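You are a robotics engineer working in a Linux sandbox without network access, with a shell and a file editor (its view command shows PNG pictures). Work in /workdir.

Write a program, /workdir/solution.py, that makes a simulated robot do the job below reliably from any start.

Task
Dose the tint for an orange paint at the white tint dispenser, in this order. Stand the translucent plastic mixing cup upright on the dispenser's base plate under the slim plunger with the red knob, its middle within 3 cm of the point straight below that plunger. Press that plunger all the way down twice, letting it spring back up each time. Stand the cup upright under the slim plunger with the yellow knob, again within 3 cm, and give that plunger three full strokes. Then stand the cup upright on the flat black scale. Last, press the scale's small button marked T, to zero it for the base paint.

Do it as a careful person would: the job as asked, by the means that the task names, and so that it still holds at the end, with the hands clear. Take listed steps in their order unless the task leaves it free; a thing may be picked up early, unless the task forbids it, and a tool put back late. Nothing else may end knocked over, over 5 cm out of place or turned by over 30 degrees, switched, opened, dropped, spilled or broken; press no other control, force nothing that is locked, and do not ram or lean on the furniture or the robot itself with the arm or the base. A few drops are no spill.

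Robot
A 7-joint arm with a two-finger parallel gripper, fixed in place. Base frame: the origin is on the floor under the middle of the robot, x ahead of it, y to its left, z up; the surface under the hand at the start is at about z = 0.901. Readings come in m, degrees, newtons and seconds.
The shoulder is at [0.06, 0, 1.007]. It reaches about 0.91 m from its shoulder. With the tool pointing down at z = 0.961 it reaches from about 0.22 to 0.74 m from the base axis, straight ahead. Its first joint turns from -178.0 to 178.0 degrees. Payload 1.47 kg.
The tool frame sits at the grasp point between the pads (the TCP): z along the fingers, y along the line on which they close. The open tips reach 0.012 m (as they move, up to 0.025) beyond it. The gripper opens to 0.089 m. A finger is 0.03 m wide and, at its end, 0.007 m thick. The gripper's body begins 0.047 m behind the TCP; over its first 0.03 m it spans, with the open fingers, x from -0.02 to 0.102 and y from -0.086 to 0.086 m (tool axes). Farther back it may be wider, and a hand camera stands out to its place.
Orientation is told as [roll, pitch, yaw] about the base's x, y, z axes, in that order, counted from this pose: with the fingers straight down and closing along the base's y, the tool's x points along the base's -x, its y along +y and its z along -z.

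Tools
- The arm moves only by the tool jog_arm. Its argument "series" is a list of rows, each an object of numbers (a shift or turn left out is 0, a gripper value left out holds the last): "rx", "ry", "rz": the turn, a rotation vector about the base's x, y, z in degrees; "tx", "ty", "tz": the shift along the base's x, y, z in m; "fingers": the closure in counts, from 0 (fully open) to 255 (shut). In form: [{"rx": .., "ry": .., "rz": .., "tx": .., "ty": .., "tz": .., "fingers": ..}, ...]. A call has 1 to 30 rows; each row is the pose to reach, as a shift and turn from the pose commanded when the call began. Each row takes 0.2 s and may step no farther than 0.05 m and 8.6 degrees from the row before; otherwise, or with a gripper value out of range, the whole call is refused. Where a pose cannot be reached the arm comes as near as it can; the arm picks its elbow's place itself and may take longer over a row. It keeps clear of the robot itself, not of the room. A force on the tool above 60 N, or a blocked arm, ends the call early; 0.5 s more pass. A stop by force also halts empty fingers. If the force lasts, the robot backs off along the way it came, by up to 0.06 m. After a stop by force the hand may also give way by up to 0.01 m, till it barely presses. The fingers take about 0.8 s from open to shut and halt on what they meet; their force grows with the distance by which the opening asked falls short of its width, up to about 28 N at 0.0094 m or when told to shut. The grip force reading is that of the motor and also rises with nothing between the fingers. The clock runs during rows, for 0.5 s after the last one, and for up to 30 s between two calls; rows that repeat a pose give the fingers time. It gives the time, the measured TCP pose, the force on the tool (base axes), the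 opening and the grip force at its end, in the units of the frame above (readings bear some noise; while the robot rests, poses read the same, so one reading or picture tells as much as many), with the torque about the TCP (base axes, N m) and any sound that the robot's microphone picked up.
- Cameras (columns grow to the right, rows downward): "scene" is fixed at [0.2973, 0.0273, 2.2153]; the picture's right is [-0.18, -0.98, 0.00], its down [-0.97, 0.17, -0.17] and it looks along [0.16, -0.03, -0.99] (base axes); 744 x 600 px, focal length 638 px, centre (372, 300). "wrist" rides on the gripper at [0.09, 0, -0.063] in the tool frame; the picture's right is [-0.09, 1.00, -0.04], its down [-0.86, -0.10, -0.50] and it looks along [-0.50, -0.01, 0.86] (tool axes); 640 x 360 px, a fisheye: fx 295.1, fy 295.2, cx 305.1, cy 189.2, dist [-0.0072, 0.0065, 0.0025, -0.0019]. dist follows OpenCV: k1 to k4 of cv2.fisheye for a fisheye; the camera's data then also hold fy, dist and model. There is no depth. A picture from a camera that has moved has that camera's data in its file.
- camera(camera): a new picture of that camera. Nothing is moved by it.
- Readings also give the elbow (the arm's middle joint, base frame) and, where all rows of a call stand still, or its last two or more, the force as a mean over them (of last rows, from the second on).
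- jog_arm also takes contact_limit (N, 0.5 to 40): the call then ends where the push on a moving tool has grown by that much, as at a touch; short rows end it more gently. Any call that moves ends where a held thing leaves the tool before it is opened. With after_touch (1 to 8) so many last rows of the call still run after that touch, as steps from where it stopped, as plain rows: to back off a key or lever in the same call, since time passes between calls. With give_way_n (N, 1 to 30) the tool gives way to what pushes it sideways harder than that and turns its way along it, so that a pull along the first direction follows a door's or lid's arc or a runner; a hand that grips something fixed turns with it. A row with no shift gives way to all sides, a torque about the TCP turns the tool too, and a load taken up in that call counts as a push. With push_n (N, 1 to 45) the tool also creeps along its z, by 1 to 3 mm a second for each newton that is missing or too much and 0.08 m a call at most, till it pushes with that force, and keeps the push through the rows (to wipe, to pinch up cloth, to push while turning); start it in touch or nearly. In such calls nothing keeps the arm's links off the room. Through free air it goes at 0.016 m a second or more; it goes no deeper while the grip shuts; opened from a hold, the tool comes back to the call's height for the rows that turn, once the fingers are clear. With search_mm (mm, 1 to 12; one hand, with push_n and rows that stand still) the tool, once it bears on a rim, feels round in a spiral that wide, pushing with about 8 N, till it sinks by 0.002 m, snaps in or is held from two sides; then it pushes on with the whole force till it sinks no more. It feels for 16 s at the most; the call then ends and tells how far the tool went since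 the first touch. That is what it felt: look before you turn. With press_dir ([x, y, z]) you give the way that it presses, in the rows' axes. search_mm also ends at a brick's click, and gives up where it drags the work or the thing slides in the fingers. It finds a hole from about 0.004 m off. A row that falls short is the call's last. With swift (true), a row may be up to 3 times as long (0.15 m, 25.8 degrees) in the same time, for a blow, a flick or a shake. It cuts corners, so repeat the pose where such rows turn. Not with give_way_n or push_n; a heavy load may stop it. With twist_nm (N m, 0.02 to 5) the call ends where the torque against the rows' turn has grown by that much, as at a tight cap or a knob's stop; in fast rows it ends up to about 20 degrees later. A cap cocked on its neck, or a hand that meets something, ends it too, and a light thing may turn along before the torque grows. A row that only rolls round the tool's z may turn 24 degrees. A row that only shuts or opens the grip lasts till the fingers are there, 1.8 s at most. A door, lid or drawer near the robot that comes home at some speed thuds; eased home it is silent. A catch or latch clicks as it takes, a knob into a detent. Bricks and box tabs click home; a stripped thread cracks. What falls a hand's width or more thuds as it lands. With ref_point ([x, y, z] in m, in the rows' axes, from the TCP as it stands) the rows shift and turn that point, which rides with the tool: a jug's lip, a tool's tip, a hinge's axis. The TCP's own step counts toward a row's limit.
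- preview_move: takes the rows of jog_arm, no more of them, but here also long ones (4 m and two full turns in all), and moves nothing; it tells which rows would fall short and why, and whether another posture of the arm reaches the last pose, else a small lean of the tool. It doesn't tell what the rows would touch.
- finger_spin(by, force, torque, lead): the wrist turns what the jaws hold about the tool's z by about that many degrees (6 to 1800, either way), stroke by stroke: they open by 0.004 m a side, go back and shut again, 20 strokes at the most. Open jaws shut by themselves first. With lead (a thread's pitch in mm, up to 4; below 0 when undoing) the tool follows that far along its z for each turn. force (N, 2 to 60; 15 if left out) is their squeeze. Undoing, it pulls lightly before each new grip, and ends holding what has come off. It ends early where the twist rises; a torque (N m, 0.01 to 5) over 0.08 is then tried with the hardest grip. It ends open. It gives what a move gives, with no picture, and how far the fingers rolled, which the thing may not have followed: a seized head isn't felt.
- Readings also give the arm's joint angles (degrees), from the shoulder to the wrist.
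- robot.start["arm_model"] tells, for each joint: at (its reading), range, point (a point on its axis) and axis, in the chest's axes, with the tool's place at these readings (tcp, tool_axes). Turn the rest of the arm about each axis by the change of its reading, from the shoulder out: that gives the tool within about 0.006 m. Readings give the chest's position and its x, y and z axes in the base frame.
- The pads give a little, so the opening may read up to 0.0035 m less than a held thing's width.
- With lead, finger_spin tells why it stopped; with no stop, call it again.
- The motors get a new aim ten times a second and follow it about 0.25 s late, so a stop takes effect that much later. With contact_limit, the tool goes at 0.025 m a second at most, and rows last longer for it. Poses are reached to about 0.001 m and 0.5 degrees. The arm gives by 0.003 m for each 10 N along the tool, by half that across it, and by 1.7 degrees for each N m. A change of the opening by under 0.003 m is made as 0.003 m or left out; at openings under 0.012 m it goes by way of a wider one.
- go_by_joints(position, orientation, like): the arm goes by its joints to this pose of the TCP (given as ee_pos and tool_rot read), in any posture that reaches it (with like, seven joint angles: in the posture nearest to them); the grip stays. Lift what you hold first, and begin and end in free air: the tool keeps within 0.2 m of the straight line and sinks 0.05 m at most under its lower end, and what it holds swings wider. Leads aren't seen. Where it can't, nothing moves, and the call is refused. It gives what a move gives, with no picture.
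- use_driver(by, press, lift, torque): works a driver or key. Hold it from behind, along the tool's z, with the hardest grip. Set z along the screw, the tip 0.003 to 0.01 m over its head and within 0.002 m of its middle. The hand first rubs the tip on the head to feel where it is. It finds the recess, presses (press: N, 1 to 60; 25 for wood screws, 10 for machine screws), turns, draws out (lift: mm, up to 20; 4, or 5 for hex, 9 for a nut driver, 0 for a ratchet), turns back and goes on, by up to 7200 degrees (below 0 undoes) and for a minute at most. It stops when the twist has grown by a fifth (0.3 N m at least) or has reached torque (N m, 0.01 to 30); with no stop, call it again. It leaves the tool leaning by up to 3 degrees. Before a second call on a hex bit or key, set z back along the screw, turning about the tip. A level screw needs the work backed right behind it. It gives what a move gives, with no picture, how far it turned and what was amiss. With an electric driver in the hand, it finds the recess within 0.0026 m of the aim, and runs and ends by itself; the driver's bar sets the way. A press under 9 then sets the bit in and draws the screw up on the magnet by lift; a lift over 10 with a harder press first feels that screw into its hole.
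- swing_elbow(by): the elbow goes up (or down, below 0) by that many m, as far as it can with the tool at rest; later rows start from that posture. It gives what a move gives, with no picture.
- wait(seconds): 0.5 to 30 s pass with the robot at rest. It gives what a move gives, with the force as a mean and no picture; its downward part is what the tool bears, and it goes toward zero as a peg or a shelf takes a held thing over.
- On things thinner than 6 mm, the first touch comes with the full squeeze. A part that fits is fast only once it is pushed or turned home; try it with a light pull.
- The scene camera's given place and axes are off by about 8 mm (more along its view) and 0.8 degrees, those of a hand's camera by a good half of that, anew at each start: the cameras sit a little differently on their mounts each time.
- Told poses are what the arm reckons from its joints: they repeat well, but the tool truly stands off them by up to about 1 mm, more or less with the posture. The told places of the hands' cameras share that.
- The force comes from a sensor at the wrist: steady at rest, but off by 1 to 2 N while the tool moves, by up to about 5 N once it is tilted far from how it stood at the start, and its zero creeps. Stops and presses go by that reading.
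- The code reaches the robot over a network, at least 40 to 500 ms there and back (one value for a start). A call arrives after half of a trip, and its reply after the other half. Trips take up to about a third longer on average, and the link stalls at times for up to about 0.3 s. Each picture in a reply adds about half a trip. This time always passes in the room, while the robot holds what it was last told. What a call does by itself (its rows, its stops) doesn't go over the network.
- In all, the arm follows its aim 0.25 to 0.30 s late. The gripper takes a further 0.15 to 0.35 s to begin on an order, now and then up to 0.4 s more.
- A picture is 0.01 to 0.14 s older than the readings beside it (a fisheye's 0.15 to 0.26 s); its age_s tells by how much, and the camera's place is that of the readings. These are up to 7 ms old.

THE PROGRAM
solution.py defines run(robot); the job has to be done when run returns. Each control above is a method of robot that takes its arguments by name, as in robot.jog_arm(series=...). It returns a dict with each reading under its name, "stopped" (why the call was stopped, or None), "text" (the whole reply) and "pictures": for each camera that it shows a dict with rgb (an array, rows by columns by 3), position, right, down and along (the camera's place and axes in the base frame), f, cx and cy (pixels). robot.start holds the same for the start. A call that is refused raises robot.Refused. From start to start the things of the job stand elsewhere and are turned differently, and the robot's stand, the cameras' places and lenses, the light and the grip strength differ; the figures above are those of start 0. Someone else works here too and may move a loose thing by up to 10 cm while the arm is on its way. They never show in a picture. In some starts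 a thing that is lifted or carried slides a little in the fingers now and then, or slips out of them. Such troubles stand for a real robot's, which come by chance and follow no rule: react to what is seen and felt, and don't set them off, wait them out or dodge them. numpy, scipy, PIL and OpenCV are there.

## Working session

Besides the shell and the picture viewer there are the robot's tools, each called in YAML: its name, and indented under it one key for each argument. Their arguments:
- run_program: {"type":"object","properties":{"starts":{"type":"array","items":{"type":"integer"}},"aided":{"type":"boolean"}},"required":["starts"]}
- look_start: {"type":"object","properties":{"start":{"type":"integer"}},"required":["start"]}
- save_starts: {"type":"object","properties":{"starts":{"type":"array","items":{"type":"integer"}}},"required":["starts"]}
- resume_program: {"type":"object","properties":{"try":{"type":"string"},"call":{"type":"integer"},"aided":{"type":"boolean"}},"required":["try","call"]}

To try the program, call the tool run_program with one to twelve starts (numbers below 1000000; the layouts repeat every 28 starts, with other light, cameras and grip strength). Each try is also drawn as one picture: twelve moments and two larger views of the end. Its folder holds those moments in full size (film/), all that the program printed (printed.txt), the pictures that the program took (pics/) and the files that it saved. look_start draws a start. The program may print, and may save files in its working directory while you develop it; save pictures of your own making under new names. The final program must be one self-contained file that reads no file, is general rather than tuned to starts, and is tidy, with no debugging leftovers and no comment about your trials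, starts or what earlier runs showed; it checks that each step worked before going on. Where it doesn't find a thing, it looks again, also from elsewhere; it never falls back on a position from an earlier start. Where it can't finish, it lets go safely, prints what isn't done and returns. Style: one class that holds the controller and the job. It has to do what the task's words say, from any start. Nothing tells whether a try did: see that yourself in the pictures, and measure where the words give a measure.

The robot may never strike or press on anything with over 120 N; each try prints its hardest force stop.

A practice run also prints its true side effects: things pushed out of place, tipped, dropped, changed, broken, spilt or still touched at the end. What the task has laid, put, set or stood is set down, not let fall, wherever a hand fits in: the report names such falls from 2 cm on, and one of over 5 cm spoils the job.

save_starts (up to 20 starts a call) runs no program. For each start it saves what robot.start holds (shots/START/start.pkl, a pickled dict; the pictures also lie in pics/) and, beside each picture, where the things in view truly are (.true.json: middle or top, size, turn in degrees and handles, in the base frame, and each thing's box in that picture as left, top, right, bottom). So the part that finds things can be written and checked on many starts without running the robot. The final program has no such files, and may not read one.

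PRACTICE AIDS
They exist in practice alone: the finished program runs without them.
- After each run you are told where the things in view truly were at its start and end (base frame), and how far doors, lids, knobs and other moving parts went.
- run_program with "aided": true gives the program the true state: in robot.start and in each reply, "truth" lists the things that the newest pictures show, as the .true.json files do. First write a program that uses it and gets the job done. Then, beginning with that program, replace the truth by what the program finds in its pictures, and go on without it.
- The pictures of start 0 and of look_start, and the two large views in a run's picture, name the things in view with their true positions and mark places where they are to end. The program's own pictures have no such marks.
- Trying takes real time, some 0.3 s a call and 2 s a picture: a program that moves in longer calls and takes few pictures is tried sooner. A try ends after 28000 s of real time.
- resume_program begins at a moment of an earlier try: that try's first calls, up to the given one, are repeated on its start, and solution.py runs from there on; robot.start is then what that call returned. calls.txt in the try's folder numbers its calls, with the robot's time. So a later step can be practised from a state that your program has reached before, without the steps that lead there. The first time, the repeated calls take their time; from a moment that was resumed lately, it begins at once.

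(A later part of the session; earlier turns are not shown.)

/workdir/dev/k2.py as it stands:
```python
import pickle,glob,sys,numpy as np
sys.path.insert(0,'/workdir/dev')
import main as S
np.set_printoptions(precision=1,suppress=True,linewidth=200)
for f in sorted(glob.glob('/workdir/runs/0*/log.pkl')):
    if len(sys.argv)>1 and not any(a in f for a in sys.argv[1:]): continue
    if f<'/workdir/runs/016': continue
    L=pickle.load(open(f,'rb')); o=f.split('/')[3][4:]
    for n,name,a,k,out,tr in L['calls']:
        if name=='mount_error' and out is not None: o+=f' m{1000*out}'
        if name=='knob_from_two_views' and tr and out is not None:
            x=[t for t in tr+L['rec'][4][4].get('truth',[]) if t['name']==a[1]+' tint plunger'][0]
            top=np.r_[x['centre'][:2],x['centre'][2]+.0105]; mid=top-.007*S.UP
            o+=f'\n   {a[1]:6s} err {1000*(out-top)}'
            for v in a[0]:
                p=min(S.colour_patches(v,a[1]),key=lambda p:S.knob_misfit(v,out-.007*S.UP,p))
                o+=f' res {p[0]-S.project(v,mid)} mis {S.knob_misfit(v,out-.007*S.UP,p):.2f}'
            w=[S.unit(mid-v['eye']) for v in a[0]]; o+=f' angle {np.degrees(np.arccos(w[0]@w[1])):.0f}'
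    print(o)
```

```bash
cd /workdir; wc dev/main.py; cat dev/main.py | sed -n 1,420p
```

```text
  824  4454 37861 dev/main.py
"""Dose red and yellow tint into the mixing cup, stand the cup on the scale and zero the scale.

Lengths are in metres, angles in degrees and forces in newtons; points are in the base frame.
The hand leans forward and pinches the cup's wall, so that it fits under the dispenser's shelf.
"""
import itertools

import cv2
import numpy as np
from scipy.spatial.transform import Rotation

RECIPE = {"red": 2, "yellow": 3}
HUES = {"red": 2, "yellow": 45}
UP = np.array([0.0, 0.0, 1.0])

# The robot. Points on the hand are in the tool frame.
FINGERS_DOWN = np.diag([-1.0, 1.0, -1.0])
OPEN_TIPS = np.array([[0.011, 0.05, 0.012], [0.011, -0.05, 0.012]])
PRESSING_EDGE = np.array([0.015, 0.0, 0.024])
WRIST_TO_TCP = 0.247
SHOULDER = np.array([0.06, 0.0, 1.007])
MAST = np.array([-0.09, 0.163])
HALF_OPEN, SHUT = 130, 255
LEAST_HOLDING_GAP = 0.003
HARDEST_PRESS = 47
LONGEST_LAG = 0.039  # a tool that trails its aim by more counts as blocked

# The shapes of the things; heights count from the bench.
ROUGH_BENCH_Z = 0.90
KNOB_RADIUS, KNOB_THICKNESS, KNOB_HEIGHT, KNOB_SPACING, STROKE = 0.02, 0.014, 0.38, 0.12, 0.016
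PLATE_HEIGHT, SCALE_HEIGHT, BUTTON_HEIGHT = 0.012, 0.018, 0.0205
CUP_HEIGHT, CUP_BASE_RADIUS, CUP_RIM_RADIUS = 0.11, 0.039, 0.051
DISPLAY_SIZE = np.array([0.061, 0.025])
DISPLAY_TO_BUTTON, DISPLAY_TO_PAN = 0.055, 0.104

LEAST_CUP_SCORE = 0.45
LEAST_VISIBLE_TILT = 0.08
PLACING_TOLERANCE = 0.015
CARRYING_CLEARANCE = 0.02
LOW_LEAN, STEEP_LEAN = 50, 30
NEAR_STANDOFF, SHELF_STANDOFF = 0.08, 0.15


# Geometry

def length(vectors):
    return np.linalg.norm(vectors, axis=-1)


def unit(vectors):
    return vectors / np.maximum(length(vectors), 1e-12)[..., None]


def level(heading):
    """The horizontal unit vector of each heading."""
    angle = np.radians(heading)
    return np.stack([np.cos(angle), np.sin(angle), np.zeros_like(angle)], -1)


def heading_of(vector):
    return np.degrees(np.arctan2(vector[1], vector[0]))


def bearing(point):
    return heading_of(point - SHOULDER)


def grid(*ranges):
    return np.stack(np.meshgrid(*ranges, indexing="ij"), -1)


def turned(rotation_vector):
    return Rotation.from_rotvec(rotation_vector, degrees=True).as_matrix()


def turn_between(axes, new_axes):
    return Rotation.from_matrix(new_axes @ axes.T).as_rotvec(degrees=True)


def tool_axes(heading, lean):
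    """Fingers leaning from straight down toward a heading, with the camera underneath."""
    return turned(heading * UP) @ turned([0, -lean, 0]) @ FINGERS_DOWN


def crossing(points, directions):
    """The point nearest to all the lines through the points."""
    across = np.eye(3) - np.array([np.outer(way, way) for way in directions])
    return np.linalg.pinv(across.sum(0)) @ np.einsum("nij,nj->i", across, points)


def roomy(position, axes):
    """Whether the arm is neither folded up, nor stretched out, nor close to the robot's mast."""
    arm = position - WRIST_TO_TCP * axes[:, 2] - SHOULDER
    reach = np.hypot(arm @ axes[:, 2], length(np.cross(arm, axes[:, 2])) - 0.076)
    mast, arm = MAST - SHOULDER[:2], arm[:2]
    nearest = np.clip(mast @ arm / (arm @ arm), 0, 1) * arm
    return 0.2 < reach < 0.62 and length(nearest - mast) > 0.1 and length(arm - mast) > 0.14


def pose_of(reading):
    turn = Rotation.from_euler("xyz", reading["tool_rot"], degrees=True)
    return np.array(reading["ee_pos"], float), turn.as_matrix() @ FINGERS_DOWN


def jog_row(shift, turn):
    return dict(zip(("tx", "ty", "tz", "rx", "ry", "rz"), map(float, [*shift, *turn])))


# Cameras

def make_view(picture):
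    return {
        "rgb": picture["rgb"],
        "eye": np.array(picture["position"], float),
        "axes": np.array([picture["right"], picture["down"], picture["along"]], float),
        "focal": np.array([picture["f"], picture.get("fy", picture["f"])], float),
        "centre": np.array([picture["cx"], picture["cy"]], float),
        "fisheye": [*picture["dist"][::-1], 1] if picture.get("model") == "fisheye" else None,
    }


def project(view, points):
    """The pixels at which points are seen."""
    local = (points - view["eye"]) @ view["axes"].T
    angle = np.arctan2(length(local[..., :2]), local[..., 2])
    radius = angle * np.polyval(view["fisheye"], angle ** 2) if view["fisheye"] else np.tan(angle)
    return unit(local[..., :2]) * radius[..., None] * view["focal"] + view["centre"]


def sight(view, pixels):
    """The directions in which pixels look."""
    offset = (pixels - view["centre"]) / view["focal"]
    radius = length(offset)[..., None]
    angle = np.arctan(radius)
    if view["fisheye"]:
        for _ in range(8):
            angle = radius / np.polyval(view["fisheye"], angle ** 2)
    return np.concatenate([unit(offset) * np.sin(angle), np.cos(angle)], -1) @ view["axes"]


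def sample(image, pixels):
    return cv2.remap(image, pixels.astype(np.float32), None, cv2.INTER_LINEAR)


def blur(image, sigma):
    return cv2.GaussianBlur(image.astype(np.float32), (0, 0), sigma)


def mount_error(views, position, axes):
    """How far the hand camera sits from its told place (tool frame), judged by the open fingers.

    The fingers are what stays dark in all the views; the pose is that of the last view.
    """
    view = views[-1]
    brightest = np.max([each["rgb"].max(-1) for each in views], 0)
    tips, rays = position + OPEN_TIPS @ axes.T, []
    for expected in project(view, tips).round().astype(int):
        corner = np.maximum(expected - 45, 0)
        window = brightest[corner[1]:expected[1] + 45, corner[0]:expected[0] + 45]
        dark = (window <= np.percentile(window, [3, 45]).mean()).astype(np.uint8)
        _, labels, stats, _ = cv2.connectedComponentsWithStats(dark)
        finger = labels == 1 + stats[1:, cv2.CC_STAT_AREA].argmax()
        ways = sight(view, np.argwhere(finger)[:, ::-1] + corner)
        outward = np.arctan2(ways @ axes[:, 0], ways @ axes[:, 2]) * view["focal"][0]
        rays.append(unit(ways[outward > outward.max() - 1.8].mean(0)))
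    eye = crossing(tips, rays)
    if length(eye - view["eye"]) > 0.02 or length(np.cross(tips - eye, rays)).max() > 0.002:
        return None
    return (eye - view["eye"]) @ axes


# Seeing the knobs

def patch_shape(contour):
    """The middle and the second moments of a patch of pixels."""
    m = cv2.moments(contour)
    return (np.array([m["m10"], m["m01"]]) / m["m00"],
            np.array([[m["mu20"], m["mu11"]], [m["mu11"], m["mu02"]]]) / m["m00"])


def colour_patches(view, colour):
    """The shapes of the convex patches of a colour, at several degrees of saturation."""
    hue, saturation, value = cv2.split(cv2.cvtColor(blur(view["rgb"], 0.7), cv2.COLOR_RGB2HSV))
    tinted = (abs((hue - HUES[colour] + 180) % 360 - 180) < 21) & (value > 25)
    patches = []
    for least in np.arange(0.35, 0.9, 0.1):
        mask = (tinted & (saturation > least)).astype(np.uint8)
        mask = cv2.morphologyEx(mask, cv2.MORPH_OPEN, np.ones((3, 3)))
        for contour in cv2.findContours(mask, cv2.RETR_LIST, cv2.CHAIN_APPROX_NONE)[0]:
            area = -cv2.contourArea(contour, oriented=True)
            if area > max(60, 0.87 * cv2.contourArea(cv2.convexHull(contour))):
                patches.append(patch_shape(contour))
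    return patches


def knob_misfit(view, middle, patch):
    """How much a patch differs in size, shape and place from a knob with that middle."""
    ring = KNOB_RADIUS * level(np.arange(0, 360, 15.0)) + KNOB_THICKNESS / 2 * UP
    pixels = project(view, middle + np.concatenate([ring, -ring]))
    centre, moments = patch_shape(cv2.convexHull(pixels.astype(np.float32)))
    stretch = np.log(np.linalg.eigvals(np.linalg.solve(moments, patch[1])).real) / 2
    return length(stretch) + 0.3 * length(centre - patch[0]) / np.sqrt(np.trace(moments))


def best_knob(candidates):
    """The top of the best of the (misfit, middle) candidates, or None if none is a knob."""
    misfit, middle = min(candidates, key=lambda each: each[0], default=(np.inf, None))
    return middle + KNOB_THICKNESS / 2 * UP if misfit < 0.3 else None


def knobs_from_above(view):
    """The rough tops of the red and yellow knobs, from one steep view that shows them side by side."""
    def candidates(colour):
        for patch in colour_patches(view, colour):
            way = sight(view, patch[0])
            middle = view["eye"] + way * (ROUGH_BENCH_Z + KNOB_HEIGHT - view["eye"][2]) / way[2]
            if 0.4 < length(middle - SHOULDER) < 0.9:
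                yield knob_misfit(view, middle, patch), middle

    best, least_misfit = (None, None), 0.6
    for red, yellow in itertools.product(candidates("red"), candidates("yellow")):
        misfit = red[0] + yellow[0] + 3 * abs(length(red[1] - yellow[1]) / KNOB_SPACING - 1)
        if misfit < least_misfit:
            best, least_misfit = (red[1], yellow[1]), misfit
    return best


def knob_from_two_views(views, colour):
    candidates = []
    for patches in itertools.product(*[colour_patches(view, colour) for view in views]):
        seen = list(zip(views, patches))
        middle = crossing([view["eye"] for view in views],
                          [sight(view, patch[0]) for view, patch in seen])
        if abs(middle[2] - ROUGH_BENCH_Z - KNOB_HEIGHT) < 0.04 and length(middle - SHOULDER) < 0.9:
            candidates.append((max(knob_misfit(view, middle, patch) for view, patch in seen),
                               middle))
    return best_knob(candidates)


def knob_near(view, colour, top):
    """A knob's top, corrected across the line of sight from where it is expected."""
    candidates = []
    for patch in colour_patches(view, colour):
        way = sight(view, patch[0])
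        middle = view["eye"] + way * length((top - view["eye"])[:2]) / length(way[:2])
        if length(middle - top) < 0.03:
            candidates.append((knob_misfit(view, middle, patch), middle))
    return best_knob(candidates)


# Seeing the cup

def edges_and_tones(rgb):
    """Edge directions (as doubled angles, faint edges counting nearly in full) and log colours."""
    red, green, blue = cv2.split(np.log(rgb.astype(np.float32) + 25))
    light = (red + green + blue) / 3
    light -= np.percentile(light, 90)
    tones = blur(light, 0.8), blur(green - red, 1.8), blur(green - blue, 1.8)
    edges, energy = 0, 0
    for tone, weight in zip(tones, (1, 5, 1.3)):
        down, right = np.gradient(weight * tone)
        edges = edges + np.dstack([down ** 2 - right ** 2, -2 * down * right])
        energy = energy + down ** 2 + right ** 2
    grain = 2.5 * np.percentile(energy, 15) + 1e-7
    return edges / (energy + grain)[..., None], np.dstack(tones)


def cup_scores(view, edges, tones, poses, size):
    """How well cups at the poses (middle, then the axis' x and y) fit the picture, up to 1.

    Rim, base and both flanks have to lie along edges, and the inside has to be pale and even.
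    """
    axis = unit(np.c_[poses[:, 3:], np.ones(len(poses))])
    foot = poses[:, :3] - size * CUP_HEIGHT / 2 * axis
    to_eye = view["eye"] - foot
    side = unit(np.cross(axis, to_eye))
    front = np.cross(side, axis)
    flare = CUP_RIM_RADIUS - CUP_BASE_RADIUS
    rise, distance = (to_eye * axis).sum(1), (to_eye * front).sum(1) + 1e-6
    radius_at_eye = size * CUP_BASE_RADIUS + flare * rise / CUP_HEIGHT
    flank = np.arccos(np.clip(radius_at_eye / distance, 0, 0.99))[:, None]

    def wall_pixels(angle, share):
        angle, share = np.asarray(angle)[..., None], np.asarray(share)[..., None]
        outward = np.cos(angle) * front[:, None] + np.sin(angle) * side[:, None]
        offset = (CUP_BASE_RADIUS + flare * share) * outward + CUP_HEIGHT * share * axis[:, None]
        return project(view, foot[:, None] + size * offset)

    def support(line):
        x, y = np.moveaxis(unit(np.diff(line, axis=1)), -1, 0)
        found = sample(edges, (line[:, 1:] + line[:, :-1]) / 2)
        return np.maximum((found[..., 0] * (x * x - y * y) + found[..., 1] * 2 * x * y).mean(1), 0)

    upward = np.linspace(0.03, 0.93, 11)
    parts = np.array([support(wall_pixels(np.linspace(0, 2 * np.pi, 29), 1.014)),
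                      support(wall_pixels(flank * np.linspace(-1, 1, 9), 0.018)),
                      support(wall_pixels(flank, upward)),
                      support(wall_pixels(-flank, upward))])
    outline = np.exp([0.35, 0.11, 0.27, 0.27] @ np.log(parts + 0.1)) - 0.1
    oblique = np.clip((distance / length(to_eye) - 0.2) / 0.15, 0, 1)

    around = np.linspace(-0.8, 0.8, 7)
    spots = np.concatenate([grid(around, np.linspace(0.3, 0.9, 6)),
                            grid(around + np.pi, [0.7, 0.85])], 1)
    inside = sample(tones, wall_pixels(*spots.reshape(-1, 2).T))
    patchy = abs(inside - np.median(inside, 1, keepdims=True)).mean(1) - [0.1, 0.025, 0.03]
    dark = -0.42 - np.percentile(inside[..., 0], 5, axis=1)
    return (outline * oblique - np.maximum(patchy, 0) @ [2, 4, 4] - np.maximum(dark, 0)
            - 0.3 * length(poses[:, 3:]))


def feet_near(foot, rises=(0,)):
    span = np.arange(-0.024, 0.025, 0.004)
    return foot + grid(span, span, rises).reshape(-1, 3)


def fit_cup(view, feet, size):
    """The (foot, axis) of the cup that stands near one of the supposed feet, or None."""
    edges, tones = edges_and_tones(view["rgb"])
    coarse, fine = blur(edges, 2.5), blur(edges, 0.8)
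    random = np.random.default_rng(0)

    def refine(seed):
        def rate(field, trials):
            off_height = np.maximum(abs(trials[:, 2] - seed[2]) - 0.003, 0)
            return cup_scores(view, field, tones, trials, size) - 15 * off_height

        pose, spread = seed, np.diag([0.007, 0.007, 0.004, 0.08, 0.08]) ** 2
        for field in [coarse] * 4 + [fine] * 5:
            trials = random.multivariate_normal(pose, spread, 500)
            elite = trials[rate(field, trials).argsort()[-30:]]
            pose, spread = elite.mean(0), 0.2 * spread + 1.3 * np.cov(elite.T)
        return rate(fine, pose[None])[0], pose

    seeds = np.c_[feet + size * CUP_HEIGHT / 2 * UP, np.zeros((len(feet), 2))]
    scores = cup_scores(view, coarse, tones, seeds, size)
    fits = []
    for _ in range(5):
        fits.append(refine(seeds[scores.argmax()]))
        scores[length(seeds - seeds[scores.argmax()]) < 0.012] = -np.inf
    score, pose = max(fits, key=lambda fit: fit[0])
    if score < LEAST_CUP_SCORE:
        return None
    axis = unit(np.r_[pose[3:], 1]) if length(pose[3:]) > LEAST_VISIBLE_TILT else UP
    return pose[:3] - size * CUP_HEIGHT / 2 * axis, axis


# Seeing the scale

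def scale_panel(view, around):
    """The middles of the scale's display and T button, looked for level with a point, or None.

    They show as a light oblong on black, with a small light mark in line with it.
    """
    pixel = 0.001
    span = np.arange(-0.25, 0.25, pixel)
    plan = sample(view["rgb"][..., 1].copy(), project(view, around + grid(span, span, [0])[:, :, 0]))
    best, least_misfit = None, 0.3
    for threshold in np.percentile(view["rgb"][..., 1], 90) * np.arange(0.3, 0.75, 0.1):
        light = (plan.T > threshold).astype(np.uint8)
        oblongs, marks = [], []
        for contour in cv2.findContours(light, cv2.RETR_LIST, cv2.CHAIN_APPROX_NONE)[0]:
            corners = cv2.boxPoints(cv2.minAreaRect(contour)) * pixel + span[0] + around[:2]
            sides = np.array(sorted(np.diff(corners[:3], axis=0), key=length, reverse=True))
            extent = length(sides) + pixel
            filled = -cv2.contourArea(contour, oriented=True) * pixel ** 2 / extent.prod()
            if filled > 0.75 and extent[0] > 0.03:
                oblongs.append((corners.mean(0), unit(sides[0]), length(extent / DISPLAY_SIZE - 1)))
            elif filled > 0 and 0.005 < extent[1] and extent[0] < 0.018:
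                marks.append(contour[:, 0].mean(0) * pixel + span[0] + around[:2])
        for (middle, along, misfit), mark in itertools.product(oblongs, marks):
            right = along * np.sign((mark - middle) @ along)
            misfit += length(mark - middle - DISPLAY_TO_BUTTON * right) / 0.04
            if misfit < least_misfit:
                button = middle + right * ((mark - middle) @ right)
                best, least_misfit = (np.r_[middle, around[2]], np.r_[button, around[2]]), misfit
    return best


def reads_zero(view, display, button):
    """Whether the text in the display is as short as "0 g", where a weight takes more digits."""
    right = unit(button - display)
    spots = grid(np.linspace(-0.44, 0.44, 89), np.linspace(-0.3, 0.3, 25)) * DISPLAY_SIZE
    points = display + spots @ [right, np.cross(UP, right)]
    face = sample(view["rgb"][..., 1].copy(), project(view, points))
    inked = spots[(face <= np.percentile(face, [2, 80]).mean()).any(1), 0, 0]
    return np.ptp(inked) < 0.56 * DISPLAY_SIZE[0]


def black_around(view, foot):
    """Whether the surface shows black on both sides of a cup's foot, as on the scale."""
    away = level(heading_of(foot - view["eye"]))
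    spots = grid([-0.055, 0.055], np.linspace(0, 0.02, 9)) @ [np.cross(UP, away), away]
    green = view["rgb"][..., 1].copy()
    shade = np.median(sample(green, project(view, foot + spots)), 1)
    return shade.max() < 0.35 * np.percentile(green, 90)


class TintJob:
    """The arm's controller and the job. A step that cannot be done raises RuntimeError."""

    def __init__(self, robot):
        self.robot = robot
        self.note(robot.start)
        self.mount = (make_view(robot.start["pictures"]["wrist"])["eye"] - self.position) @ self.axes
        self.mount_fix = np.zeros(3)
        self.knobs = {}      # the top of each knob
        self.origin = None   # the point of the bench below the red knob
        self.face = None     # the heading into the dispenser
        self.cup = None      # where the cup's foot was last
        self.cup_size = 1.0
        self.at_cup = False  # whether a finger may be inside the cup
        self.display = None  # where the scale's display was last

    # The job

    def run(self):
        steps = [("find the dispenser", self.survey), ("find the cup", self.measure_cup)]
        steps += [(f"dose the {colour} tint", lambda colour=colour: self.dose(colour))
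                  for colour in RECIPE]
```

```bash
cd /workdir; grep -n "passed its limit" runs/027_start*/log.txt | cut -c1-300; python3 dev/cs.py 027; python3 dev/k2.py 027_
```

```text
runs/027_start209/log.txt:273:232 tare/press_button/push_home jog_arm  n=1 d=[0, 0, -3] r=[0, 0, 0]  -> t=299.4 p=[0.2021, 0.2965, 0.9386] F=[-0.5, -1.2, 3.9] gap=0.0 J=[113, -44, -40, 152, -41, 62, -110]  stopped in row 1: the force on the tool passed its limit at 60 N (the readings are from after 
027_start202 210 find_cup [ 10.4  -1.4 -14.5] tilt 0 [0. 0.] size 1.006
027_start204 201 carry [-1.3 -1.4  0.6] tilt 4 [0. 0.] size 0.998
027_start204 204 carry [-1.5 -1.2  0.2] tilt 4 [0. 0.] size 0.998
027_start204 210 carry [-2.5 -1.3  0.1] tilt 4 [0. 0.] size 0.998
027_start204 226 find_cup [-8.1 -0.9  8.2] tilt 0 [0. 0.] size 0.998
027_start204 251 find_cup [-7.2 -0.2  5.1] tilt 0 [0. 0.] size 0.998
027_start210 53 find_cup truth None
027_start210 57 find_cup truth None
027_start210 61 find_cup truth None
027_start210 65 find_cup truth None
027_start210 69 find_cup truth None
027_start210 73 find_cup truth None
027_start210 77 find_cup truth None
027_start210 81 find_cup truth None
027_start210 130 close_in far [ 7.7  0.8 -2.1] tilt 0 [0. 0.] size 1.005
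027_start210 153 find_cup [ 7.6  0.4 -2.6] tilt 0 [0. 0.] size 1.005
027_start212 17 find_cup [ 5.9 -5.8  2. ] tilt 0 [0. 0.] size 1.000
027_start212 210 find_cup [  6.2  -3.2 -14. ] tilt 0 [0. 0.] size 1.003
027_start212 234 find_cup [ 4.6 -4.9 -4.5] tilt 0 [0. 0.] size 1.003
027_start213 150 close_in far [ 8.5 -0.4 -0.6] tilt 0 [0. 0.] size 1.006
027_start213 269 find_cup [  7.    0.8 -14.1] tilt 0 [0. 0.] size 1.006
027_start213 293 find_cup [ 6.3  1.1 -9.5] tilt 0 [0. 0.] size 1.006
find_cup 72 mean [ 1.1 -1.2 -0.5  0. ] std [3.4 1.8 3.9 0. ] max [10.4  7.1 14.5  0. ]
close_in near 24 mean [ 1.3 -1.5  0.7  0. ] std [2.2 1.2 0.9 0. ] max [6.  4.1 3.1 0. ]
carry 97 mean [ 0.  -0.9  1.   1. ] std [1.4 0.8 0.9 0.9] max [3.3 3.  3.6 4. ]
close_in far 17 mean [ 2.5 -1.6 -0.5  0. ] std [3.6 1.7 0.9 0. ] max [8.5 5.4 2.6 0. ]
start202 m[-8.7 -1.9  2.3]
   red    err [ 2.4 -0.7  0.4] res [-2.6  1.2] mis 0.05 res [-1.   1.6] mis 0.04 angle 35
   yellow err [ 2.2 -1.1  0.7] res [-1.8  1.5] mis 0.05 res [-0.8  0.9] mis 0.06 angle 26
start204 m[-0.6 -5.8 -7.4]
   red    err [-0.3 -0.7 -1.8] res [-1.  -1.9] mis 0.06 res [-0.9 -1.5] mis 0.06 angle 33
   yellow err [ 0.2 -1.1 -3. ] res [-1.2 -2.2] mis 0.06 res [-1.2 -2.2] mis 0.07 angle 26
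start207 m[-1.8  5.6  3.7]
   red    err [-5.3 -2.7  1.6] res [-2.1  0.3] mis 0.17 res [-3.1  0.3] mis 0.06 angle 18
   yellow err [ 4.7 -4.5 -0.6] res [-1.6  0.7] mis 0.07 res [-1.  0.] mis 0.05 angle 13
start209 m[-3.6  0.1  3.6]
   red    err [ 0.9 -0.3 -0.4] res [-0.8  0.4] mis 0.07 res [-0.6 -0.5] mis 0.04 angle 34
   yellow err [ 0.4 -1.4 -1.9] res [-1.2 -1. ] mis 0.09 res [-1.2 -1.9] mis 0.07 angle 26
start210 m[-5.  -5.6 12.2]
   red    err [-2.8  2.4  1.2] res [ 2.6 -0.3] mis 0.08 res [0.8 0.3] mis 0.04 angle 35
   yellow err [ 5.2 -1.5 -2.1] res [ 0.1 -0.4] mis 0.07 res [ 2.4 -0.6] mis 0.07 angle 30
start211 m[-5.4 -1.4  2.1]
   red    err [-2.5 -3.3  2.5] res [0.5 1. ] mis 0.13 res [-2.5  1.9] mis 0.09 angle 36
   yellow err [ 6.3 -0.7 -0.2] res [-3.6  1.9] mis 0.05 res [-0.4  1.3] mis 0.07 angle 30
start212 m[-2.4 -2.  -0.2]
   red    err [ 1.1 -3.5  1.4] res [-3.4  1.5] mis 0.05 res [-4.   1.6] mis 0.02 angle 34
   yellow err [ 0.6 -5.9  1.3] res [-5.4  1.4] mis 0.05 res [-5.   1.1] mis 0.07 angle 27
start213 m[ 0.2  5.  -7.1]
   yellow err [1.3 0.7 1.8] res [0.4 1.9] mis 0.03 res [0.9 2.3] mis 0.05 angle 30 m[-0.1  0.1  0.1]
   red    err [0.5 0.6 1.7] res [0.4 1.9] mis 0.03 res [0.7 1.7] mis 0.06 angle 34
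   yellow err [ 2.7 -0.5  0.4] res [-0.9  1.4] mis 0.05 res [-0.1  0.4] mis 0.11 angle 27
```

```bash
cd /workdir; cat dev/main.py | sed -n 420,830p
```

```text
                  for colour in RECIPE]
        steps += [("stand the cup on the scale", self.weigh), ("zero the scale", self.tare)]
        for done, (name, step) in enumerate(steps):
            try:
                step()
            except (RuntimeError, self.robot.Refused) as trouble:
                print(f"Stopped: {trouble}. Not done: {', '.join(s[0] for s in steps[done:])}.")
                self.let_go()
                return
            print(f"Done: {name}.")

    def survey(self):
        """Locate the knobs, and with them the dispenser and the height of the bench."""
        all_views = [make_view(self.robot.start["pictures"]["wrist"])]
        for attempt, sweep in enumerate((10, 45, -30, 25, -10)):
            scene = make_view(self.robot.camera(camera="scene")["pictures"]["scene"])
            if attempt % 2 or not self.set_dispenser(*knobs_from_above(scene)):
                self.face = sweep
                self.origin = np.r_[(SHOULDER + 0.52 * level(sweep))[:2], ROUGH_BENCH_Z]
            views = [self.look_at(self.on_bench(0, -0.17, KNOB_HEIGHT), 0.29, 45, 20),
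                     self.look_at(self.on_bench(0, -0.06, KNOB_HEIGHT), 0.25, 52, 55)]
            all_views += views + [self.look_at(self.on_bench(-0.2, -0.08, 0.06), 0.36, 12, 25)]
            error = mount_error(all_views, self.position, self.axes)
            if error is None:
                continue
            self.mount_fix = self.mount_fix + error
            for view in views:
                view["eye"] += view["tool"] @ error
            if self.set_dispenser(*[knob_from_two_views(views, colour) for colour in RECIPE]):
                return
        raise RuntimeError("the dispenser's knobs were not found")

    def measure_cup(self):
        """Find the cup, and tell its size from where the line of sight meets the bench."""
        self.find_cup()
        foot, _ = self.find_cup()
        eye = self.position + self.axes @ (self.mount + self.mount_fix)
        self.cup_size = np.clip((eye[2] - self.surface(foot)) / (eye[2] - foot[2]), 0.92, 1.08)

    def dose(self, colour):
        """Stand the cup under a plunger and give the plunger its strokes."""
        spot = np.r_[self.knobs[colour][:2], self.origin[2] + PLATE_HEIGHT]
        for _ in range(8):
            cup = self.find_cup()
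            if self.stands_at(cup, spot):
                print(f"The cup stands {1000 * length((cup[0] - spot)[:2]):.0f} mm "
                      f"from the point below the {colour} plunger.")
                self.pump(colour)
                return
            self.move_cup(cup, spot - 0.005 * level(self.face))
        raise RuntimeError(f"the cup could not be stood under the {colour} plunger")

    def weigh(self):
        """Stand the cup in the middle of the scale's pan, unless it stands there."""
        for _ in range(8):
            display, button = self.find_scale()
            pan = display + DISPLAY_TO_PAN * np.cross(UP, unit(button - display))
            pan[2] = self.origin[2] + SCALE_HEIGHT
            cup = self.find_cup()
            if self.stands_at(cup, pan):
                return
            self.move_cup(cup, pan, on_black=True)
        raise RuntimeError("the cup could not be stood on the scale")

    def tare(self):
        """Press the button T, and see that the scale reads zero with the cup on it."""
        for _ in range(4):
            self.press_button(self.find_scale()[1])
            self.weigh()
            display, button = self.find_scale()
            if reads_zero(self.picture(), display, button):
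                return
        raise RuntimeError("the scale does not read zero")

    # Pressing

    def pump(self, colour):
        """Give a plunger its full strokes with the shut fingertips."""
        top = self.knobs[colour]
        axes = tool_axes(np.clip(self.face - 42, bearing(top) - 36, bearing(top) - 20), LOW_LEAN)
        edge, inward = axes @ PRESSING_EDGE, level(self.face)
        self.move(top - edge + 0.03 * UP - 0.11 * inward, axes, fingers=SHUT)
        self.move(top - edge + 0.025 * UP, axes)
        self.lower_elbow()
        self.move(top - edge + 0.012 * UP, axes)
        seen = knob_near(self.picture(), colour, top)
        top = top if seen is None else seen
        for _ in range(RECIPE[colour]):
            self.move(top - edge + 0.012 * UP, axes)
            depth = self.stroke(top[2] - edge[2])
            self.move(top - edge + 0.012 * UP, axes)
            print(f"The {colour} plunger went down {1000 * depth:.1f} mm.")
            if not STROKE - 0.005 < depth < STROKE + 0.008:
                raise RuntimeError(f"the {colour} plunger did not make a full stroke")
            if not self.sprung_back(colour, top):
                raise RuntimeError(f"the {colour} plunger stays down")
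        self.move(top - edge + 0.03 * UP, axes)
        self.note(self.robot.swing_elbow(by=0.15))
        self.move(top - edge + 0.03 * UP - 0.14 * inward, axes)

    def lower_elbow(self):
        """Swing the elbow out to the side, where the arm gives less under a downward push."""
        for _ in range(3):
            wrist = self.position + self.axes @ [0.06, 0, -WRIST_TO_TCP]
            line, elbow = unit(wrist - SHOULDER), self.reading["elbow"] - SHOULDER
            sideways = unit(np.cross(line, UP))
            if abs(elbow @ sideways) > 0.9 * (elbow @ np.cross(sideways, line)):
                return
            self.note(self.robot.swing_elbow(by=-0.02))

    def stroke(self, contact_z):
        """Push down till the plunger yields no more, come up again and tell how deep it went."""
        start_z, aim_z = self.position[2], contact_z - STROKE - 0.002
        going = self.shift((aim_z - start_z) * UP, step=0.006)
        depth, stalls = contact_z - self.position[2], 0
        while going and stalls < 2 and depth < STROKE + 0.008:
            step = min(0.004, LONGEST_LAG - (self.position[2] - aim_z))
            if step < 0.001 or self.reading["force"][2] > HARDEST_PRESS:
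                break
            going = self.shift(-step * UP)
            aim_z -= step
            gain = max(contact_z - self.position[2] - depth, 0)
            depth, stalls = depth + gain, stalls + 1 if gain < 0.15 * step else 0
        self.shift((start_z - (aim_z if going else self.position[2])) * UP, step=0.01)
        return depth

    def sprung_back(self, colour, top):
        """Whether the knob is, within a few seconds, no longer seen below its resting height."""
        for _ in range(5):
            seen = knob_near(self.picture(), colour, top)
            if seen is None or seen[2] > top[2] - 0.003:
                return True
            self.note(self.robot.wait(seconds=1))
        return False

    def press_button(self, button):
        """Come down over a button of the scale, see that it is still there and push it."""
        def poses(heading):
            axes = tool_axes(heading, 12)
            return [(button + lift * UP - axes @ PRESSING_EDGE, axes) for lift in (0.15, 0.05, 0)]

        plan = self.reachable(poses, button, bearing(button) - 35)
        if plan is None:
            raise RuntimeError("the button T is out of reach")
        high, low, (contact, axes) = plan
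        self.move(*high, fingers=SHUT)
        self.move(*low)
        panel = scale_panel(self.picture(), button)
        if panel is not None and length(panel[1] - button) < 0.01:
            self.push_home(contact + panel[1] - button, axes)
        self.move(*high)

    def push_home(self, contact, axes):
        """Push till the button clicks and then firmly home, and lift off it."""
        self.move(contact + 0.008 * UP, axes, step=0.015)
        self.move(contact + 0.008 * UP, axes)
        rest, enough, pushed = self.reading["force"][2], HARDEST_PRESS - 5, 0.011
        going = self.shift(-pushed * UP, step=0.003)
        while going and pushed < 0.04:
            force = self.reading["force"][2] - rest
            if "click" in str(self.reading.get("heard")):
                enough = min(enough, 2.5 * force + 3)
            if force > max(enough, 6):
                break
            going = self.shift(-0.003 * UP)
            pushed += 0.003
        self.shift((pushed + 0.01) * UP, step=0.01)

    # Handling the cup

    def stands_at(self, cup, spot):
        foot, axis = cup
        return length((foot - spot)[:2]) < PLACING_TOLERANCE and length(axis[:2]) < 0.12

    def move_cup(self, cup, goal, on_black=False):
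        """Try to stand the cup at a goal; the hand ends clear of the cup either way."""
        for swerve in (0, -20, 20):
            lean = LOW_LEAN
            pinch = self.plan_pinch(*cup, lean, swerve)
            if pinch is None:
                lean, goal, on_black = STEEP_LEAN, self.on_bench(-0.06, -0.08, PLATE_HEIGHT), False
                pinch = self.plan_pinch(*cup, lean, swerve)
            release = self.plan_pinch(goal, UP, lean, 0)
            if pinch is None or release is None:
                raise RuntimeError("the cup or its place is out of reach")
            position = self.close_in(cup[0], *pinch)
            if position is None:
                print("The cup is no longer where it was seen.")
                return
            if self.take_hold(position, pinch[1]):
                if not self.carry(goal, release[1]):
                    print("The cup did not get to its place in the fingers.")
                elif on_black and not black_around(self.picture(), goal):
                    print("The scale is not under the cup: taking the cup back.")
                    self.carry(cup[0], pinch[1])
                self.let_go()
                return
            print("The fingers did not get hold of the cup.")
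            self.let_go()

    def plan_pinch(self, foot, axis, lean, swerve):
        """A reachable pose with the fingers astride the right-hand wall of a cup, or None."""
        tilt = turned(np.degrees(np.cross(UP, axis)))

        def poses(heading):
            axes = tilt @ turned(6 * level(heading)) @ tool_axes(heading, lean)
            position = foot + tilt @ ((self.cup_size * CUP_HEIGHT - 0.009) * UP
                                      + (self.cup_size * CUP_RIM_RADIUS - 0.007) * level(heading - 90))
            return [(position - self.standoff(foot) * axes[:, 2], axes), (position, axes)]

        # Coming in from the left keeps the hand's body clear of the shelf; farther left is a wall.
        beside = (foot - self.origin) @ level(self.face + 90) > 0.1 and not self.near_shelf(foot)
        wish = bearing(foot) - 38 if beside else self.face - 48
        plan = self.reachable(poses, foot, np.clip(wish, bearing(foot) - 68, bearing(foot) - 30) + swerve)
        return plan and plan[-1]

    def close_in(self, foot, position, axes):
        """Draw near a pinch, looking at the cup on the way; the corrected pinch, or None."""
        for standoff in sorted({self.standoff(foot), NEAR_STANDOFF}, reverse=True):
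            self.move(position - standoff * axes[:, 2], axes, fingers=HALF_OPEN)
            cup = fit_cup(self.picture(), feet_near(foot), self.cup_size)
            if cup is None or length(cup[0] - foot) > 0.015:
                self.move(position - self.standoff(foot) * axes[:, 2], axes)
                return None
            position, foot = position + cup[0] - foot, cup[0]
        self.cup = foot
        self.move(position - NEAR_STANDOFF * axes[:, 2], axes)
        return position

    def take_hold(self, position, axes):
        """Slide the fingers over the cup's wall and shut them, the last of the way in small steps."""
        self.at_cup = True
        self.move(position, axes, contact_limit=4)
        if length(self.position - position) > 0.004:
            return False
        rows = [{"fingers": closure} for closure in range(175, SHUT, 10)]
        self.note(self.robot.jog_arm(series=rows))
        self.shift(fingers=SHUT)
        return self.holding()

    def carry(self, goal, axes):
        """Carry the cup low to just over a goal, seeing after each leg how it sits in the hand."""
        height = max(self.cup[2], goal[2]) + CARRYING_CLEARANCE
        for _ in range(16):
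            distance = length((goal - self.cup)[:2])
            if distance < 0.006:
                return True
            share = min(1, 0.1 / distance) if self.cup[2] > height - 0.006 else 0
            foot = np.r_[(self.cup + share * (goal - self.cup))[:2], height]
            leg_axes = turned(share * turn_between(self.axes, axes)) @ self.axes
            in_hand = (self.cup - self.position) @ self.axes
            self.move(foot - leg_axes @ in_hand, leg_axes, step=0.02, contact_limit=3)
            self.cup = self.position + self.axes @ in_hand
            if not self.holding():
                return False
            feet = feet_near(self.cup, np.linspace(-0.03, 0, 7))
            cup = fit_cup(self.picture(), feet, self.cup_size)
            if cup is not None:
                self.cup = cup[0] - CUP_BASE_RADIUS * length(cup[1][:2]) * UP
        return False

    def let_go(self):
        """Lower the cup, if it is held, till it stands; open the fingers and draw them out."""
        if not self.at_cup:
            return
        if self.holding():
            self.shift(-0.06 * UP, step=0.003, contact_limit=3)
        self.shift(fingers=HALF_OPEN)
        self.shift(-self.standoff(self.cup) * self.axes[:, 2], step=0.02)
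        self.at_cup = False

    def holding(self):
        return LEAST_HOLDING_GAP < self.reading["finger_gap"] < 0.03

    # Finding things

    def set_dispenser(self, red, yellow):
        """Adopt the knobs' places, if they make sense as neighbours on the dispenser."""
        if red is None or yellow is None:
            return False
        if not 0.08 < length(red - yellow) < 0.4 or abs(red[2] - yellow[2]) > 0.008:
            return False
        inward = np.cross(red - yellow, UP)
        self.knobs = {"red": red, "yellow": yellow}
        self.face = heading_of(inward * np.sign(inward @ (red - SHOULDER)))
        self.origin = np.r_[red[:2], (red[2] + yellow[2]) / 2 - KNOB_HEIGHT]
        return True

    def on_bench(self, inward, left, height):
        return self.origin + inward * level(self.face) + left * level(self.face + 90) + height * UP

    def surface(self, points):
        """The z of the bench at points, or of the dispenser's plate, which has a ramp in front."""
        inward = (points - self.origin) @ level(self.face)
        left = (points - self.origin) @ level(self.face + 90)
        return self.origin[2] + PLATE_HEIGHT * (left < 0.07) * np.clip((inward + 0.14) / 0.07, 0, 1)

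    def near_shelf(self, point):
        return (point - self.origin) @ level(self.face) > -0.11

    def standoff(self, foot):
        """How far behind a pinch, along the fingers, the hand is free to turn and rise."""
        return SHELF_STANDOFF if self.near_shelf(foot) else NEAR_STANDOFF

    def views_of(self, expected, lefts):
        """Views of where a thing is expected, then of the bench's stretches, from varying sides."""
        for lean, skew in ((0, 35), (10, 60), (20, 20)):
            if expected is not None:
                yield self.look_at(expected, 0.26, 22 + lean / 2, skew)
            for left in lefts:
                yield self.look_at(self.on_bench(-0.2, left, 0.06), 0.36, 10 + lean, skew)

    def find_cup(self):
        spots = grid(np.arange(-0.32, 0.11, 0.006), np.arange(-0.5, 0.4, 0.006)).reshape(-1, 2)
        feet = self.on_bench(spots[:, :1], spots[:, 1:], 0)
        feet[:, 2] = self.surface(feet)
        expected = None
        if self.cup is not None:
            feet = np.concatenate([feet, feet_near(self.cup)])
            expected = self.cup + CUP_HEIGHT / 2 * UP
        for view in self.views_of(expected, (-0.08, 0.18, -0.3)):
            cup = fit_cup(view, feet, self.cup_size)
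            if cup is not None:
                self.cup = cup[0]
                return cup
        raise RuntimeError("no upright cup was found")

    def find_scale(self):
        """The middles of the scale's display and T button."""
        top = self.origin[2] + BUTTON_HEIGHT
        for view in self.views_of(self.display, (0.2, -0.05, -0.3)):
            ahead = view["eye"] + 0.15 * level(heading_of(view["axes"][2]))
            panel = scale_panel(view, np.r_[ahead[:2], top])
            if panel is not None:
                self.display = panel[0]
                return panel
        raise RuntimeError("the scale's display and button were not found")

    def look_at(self, point, distance, lean, skew):
        """A picture of a point, with the hand headed about skew degrees to the right of it."""
        def poses(heading):
            axes = tool_axes(heading, lean)
            position = point - distance * tool_axes(heading, lean + 23)[:, 2] - axes @ self.mount
            too_deep = max((position - self.origin) @ level(self.face) + 0.16, 0)
            too_low = max(self.origin[2] + 0.2 - position[2], 0)
            return [(position - too_deep * level(self.face) + too_low * UP, axes)]

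        plan = self.reachable(poses, point, bearing(point) - skew)
        if plan is not None:
            self.move(*plan[0], fingers=0)
        return self.picture()

    def picture(self):
        self.shift()
        view = make_view(self.robot.camera(camera="wrist")["pictures"]["wrist"])
        view["eye"] += self.axes @ self.mount_fix
        view["tool"] = self.axes
        return view

    # Moving

    def note(self, reading):
        self.reading = reading
        self.position, self.axes = pose_of(reading)

    def reachable(self, poses_for, point, wish):
        """The poses of the heading nearest to the wish at which the arm reaches them, or None."""
        headings = sorted(bearing(point) - np.arange(0, 84, 3), key=lambda each: abs(each - wish))
        plans = [poses for poses in map(poses_for, headings) if all(roomy(*pose) for pose in poses)]
        plan = next(filter(self.reaches, plans[:8]), None)
        if plan is None and plans:
            self.go_home()
            plan = next(filter(self.reaches, plans), None)
        return plan

    def reaches(self, poses):
        rows = [jog_row(position - self.position, turn_between(self.axes, axes))
                for position, axes in poses]
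        return "fall short" not in self.robot.preview_move(series=rows)["text"]

    def go_home(self):
        """Take the arm back to the pose and the posture in which it began."""
        start = self.robot.start
        self.move(*pose_of(start))
        self.note(self.robot.go_by_joints(position=start["ee_pos"], orientation=start["tool_rot"],
                                          like=start["joint angles"]))

    def move(self, position, axes, **options):
        return self.shift(position - self.position, turn_between(self.axes, axes), **options)

    def shift(self, offset=0 * UP, turn=0 * UP, step=0.03, fingers=None, **limits):
        """Shift and turn the hand's aim along a straight line; tell whether it went all the way."""
        count = int(max(length(offset) / step, length(turn) / 6)) + 1
        grip = {} if fingers is None else {"fingers": fingers}
        for sent in range(0, count, 30):
            shares = np.arange(1, min(30, count - sent) + 1) / count
            rows = [{**jog_row(share * offset, share * turn), **grip} for share in shares]
            self.note(self.robot.jog_arm(series=rows, **limits))
            if self.reading["stopped"] or "out of reach" in self.reading["text"]:
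                return False
        return True


def run(robot):
    TintJob(robot).run()
```

```bash
cd /workdir; cat dev/lg.sh; dev/lg.sh 027_start209 220 245 420; cat dev/dbg.py; cat dev/ed.py
```

```text
#!/bin/bash
# lg.sh RUN from to
awk -v a=$2 -v b=$3 '/^[0-9]/{n=$1} n>=a && n<=b' /workdir/runs/$1/log.txt | grep -v "picture jog_arm\|picture camera" | sed 's/jog_arm//; s/, /,/g; s/r=\[0,0,0\]//; s/array//g; s/  */ /g; s/the force on the tool changed by as much as was asked.*/CONTACT/; s/t=[0-9.]* //' | cut -c1-${4:-210}
220 tare/find_scale/look_at n=5 d=[-44,-104,-47] r=[0,0,20] 0 -> p=[0.1066,0.2618,1.0917] F=[0.1,0.4,0.4] gap=0.0884 J=[121,-61,-14,144,-32,85,-122] 
 scale_panel -> (([0.1464,0.3204,0.9119]),([0.1909,0.2885,0.9119]))
223 tare/press_button/reachable/reaches preview_move n=3 d=[93,31,-153] r=[-6,8,-24] 
224 tare/press_button n=5 d=[93,31,-3] r=[-6,8,-24] 255 -> p=[0.1996,0.2941,1.0879] F=[0.2,0.4,0.0] gap=0.0 J=[116,-46,-29,131,-31,86,-115] 
225 tare/press_button n=4 d=[0,-1,-99] -> p=[0.1991,0.2925,0.9887] F=[0.2,0.0,0.5] gap=0.0 J=[113,-47,-34,147,-37,71,-112] 
 scale_panel -> (([0.1486,0.3227,0.9119]),([0.1935,0.29 ,0.9119]))
228 tare/press_button/push_home n=3 d=[3,2,-43] -> p=[0.2017,0.2943,0.9462] F=[0.3,0.2,0.3] gap=0.0 J=[113,-45,-38,152,-40,64,-110] 
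229 tare/press_button/push_home n=1 d=[0,1,0] -> p=[0.2022,0.2956,0.9469] F=[0.0,-0.1,0.2] gap=0.0 J=[113,-45,-39,152,-40,64,-110] 
230 tare/press_button/push_home n=4 d=[0,0,-11] -> p=[0.202,0.2957,0.9383] F=[0.1,-0.9,4.4] gap=0.0 J=[113,-44,-40,152,-41,62,-110] click 
231 tare/press_button/push_home n=1 d=[0,0,-3] -> p=[0.2019,0.2955,0.937] F=[-0.7,-3.7,9.2] gap=0.0 J=[113,-44,-40,153,-41,62,-110] 
232 tare/press_button/push_home n=1 d=[0,0,-3] -> p=[0.2021,0.2965,0.9386] F=[-0.5,-1.2,3.9] gap=0.0 J=[113,-44,-40,152,-41,62,-110] stopped in row 1: the force on the tool passed its limit at 60 N (the readings are from after the stop); the commanded pose is now the measured one 
233 tare/press_button/push_home n=3 d=[0,0,27] -> p=[0.2022,0.2963,0.9641] F=[0.3,0.0,0.0] gap=0.0 J=[113,-45,-37,149,-38,66,-112] 
234 tare/press_button n=5 d=[-3,-3,124] -> p=[0.1988,0.2935,1.0883] F=[-0.1,0.1,0.1] gap=0.0 J=[115,-46,-29,131,-31,86,-115] 
235 tare/weigh/find_scale/look_at/reachable/reaches preview_move n=1 d=[-92,-31,3] r=[7,-8,24] 
236 tare/weigh/find_scale/look_at n=5 d=[-92,-31,3] r=[7,-8,24] 0 -> p=[0.107,0.2622,1.091] F=[0.4,-0.1,0.1] gap=0.0887 J=[121,-62,-15,144,-32,85,-122] 
 scale_panel -> (([0.1464,0.3209,0.9119]),([0.1909,0.2887,0.9119]))
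239 tare/weigh/find_cup/look_at/reachable/reaches preview_move n=1 d=[40,101,35] r=[0,0,-19] 
240 tare/weigh/find_cup/look_at n=4 d=[40,101,35] r=[0,0,-19] 0 -> p=[0.1475,0.3642,1.1263] F=[-0.1,0.3,0.6] gap=0.0887 J=[118,-34,-21,124,-32,80,-112] 
 fit_cup -> (([0.2068,0.4061,0.9098]),([0.,0.,1.])) mid [0.2068 0.4061 0.9648] TRUE [0.207,0.406,0.965] tilt 0
243 tare/find_scale/look_at/reachable/reaches preview_move n=1 d=[-41,-101,-34] r=[0,0,19] 
244 tare/find_scale/look_at n=4 d=[-41,-101,-34] r=[0,0,19] 0 -> p=[0.1061,0.2626,1.092] F=[0.4,0.0,0.2] gap=0.0887 J=[120,-61,-14,144,-32,85,-122] 


# ---- development logger ----
import sys as _sys, pickle as _pk
class _Log:
    def __init__(s, r):
        s.r = r; s.start = r.start; s.Refused = r.Refused; s.n = 0; s.f = open('log.txt', 'w'); s.truth = {}; s.rec = []; s.pics = 0
        s.keep(r.start)
    def keep(s, rep):
        t = rep.get('truth')
        if t: s.truth = t
    def w(s, t): s.f.write(t + '\n'); s.f.flush()
    def __getattr__(s, name):
        fn = getattr(s.r, name)
        def call(**k):
            st = []; f = _sys._getframe(1)
            while f and f.f_code.co_name != 'run':
                if f.f_code.co_name not in ('shift', 'move', '<lambda>', 'views_of'): st.append(f.f_code.co_name)
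                f = f.f_back
            s.n += 1
            rep = fn(**k); s.keep(rep)
            a = {x: y for x, y in k.items() if x != 'series'}
            t = f"{s.n} {'/'.join(st[::-1])} {name} {a or ''}"
            if 'series' in k:
                l = k['series'][-1]
                t += f" n={len(k['series'])} d={[round(1000*l.get(x,0)) for x in ('tx','ty','tz')]} r={[round(l.get(x,0)) for x in ('rx','ry','rz')]} {l.get('fingers','')}"
            if 'ee_pos' in rep:
                t += f" -> t={rep['time_s']} p={rep['ee_pos']} F={rep['force']} gap={rep['finger_gap']} J={[round(j) for j in rep['joint angles']]} {rep.get('heard','')} {rep['stopped'] or ''} {'OUTOFREACH' if 'out of reach' in rep['text'] else ''}"
            elif name == 'preview_move': t += ' SHORT' if 'fall short' in rep['text'] else ''
            s.rec.append((s.n, st, name, k, {x: y for x, y in rep.items() if x != 'pictures'}))
            s.w(t)
            return rep
        return call
def _true(L, name):
    t = L.truth
    if isinstance(t, dict):
        t = [x for v in t.values() for x in (v if isinstance(v, list) else v.get('things', []))]
    for x in t or []:
        if x.get('name') == name: return x
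def run(robot):
    L = _Log(robot); G = globals(); np.set_printoptions(precision=4, suppress=True)
    G = TintJob.run.__globals__
    calls = []
    def wrap(n):
        fn = G[n]
        def w(*a, **k):
            out = fn(*a, **k)
            extra = ''
            if n == 'fit_cup':
                x = _true(L, 'mixing cup')
                if x: extra = f" TRUE {x.get('centre')} tilt {x.get('tilt')}"
                if out is not None: extra = f" mid {out[0] + 0.055 * out[1]}" + extra
            L.w(f"      {n} -> {out}{extra}")
            calls.append((L.n, n, a, k, out, L.truth))
            return out
        G[n] = w
    for n in ('fit_cup', 'scale_panel', 'knob_near', 'knob_from_two_views', 'knobs_from_above', 'mount_error', 'reads_zero', 'black_around'):
        if n in G: wrap(n)
    job = TintJob(L)
    try:
        job.run()
    finally:
        _pk.dump({'rec': L.rec, 'calls': calls, 'state': {k: v for k, v in vars(job).items() if k not in ('robot', 'reading')}}, open('log.pkl', 'wb'))
def edit(*pairs,path='/workdir/dev/main.py'):
    s=open(path).read()
    for a,b in zip(pairs[::2],pairs[1::2]):
        if isinstance(a,tuple):
            assert s.count(a[0])==1,(s.count(a[0]),a[0]); i=s.index(a[0]); j=s.index(a[1],i+1); s=s[:i]+b+s[j:]
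        else:
            assert s.count(a)==1,(s.count(a),a); s=s.replace(a,b)
    open(path,'w').write(s)
```

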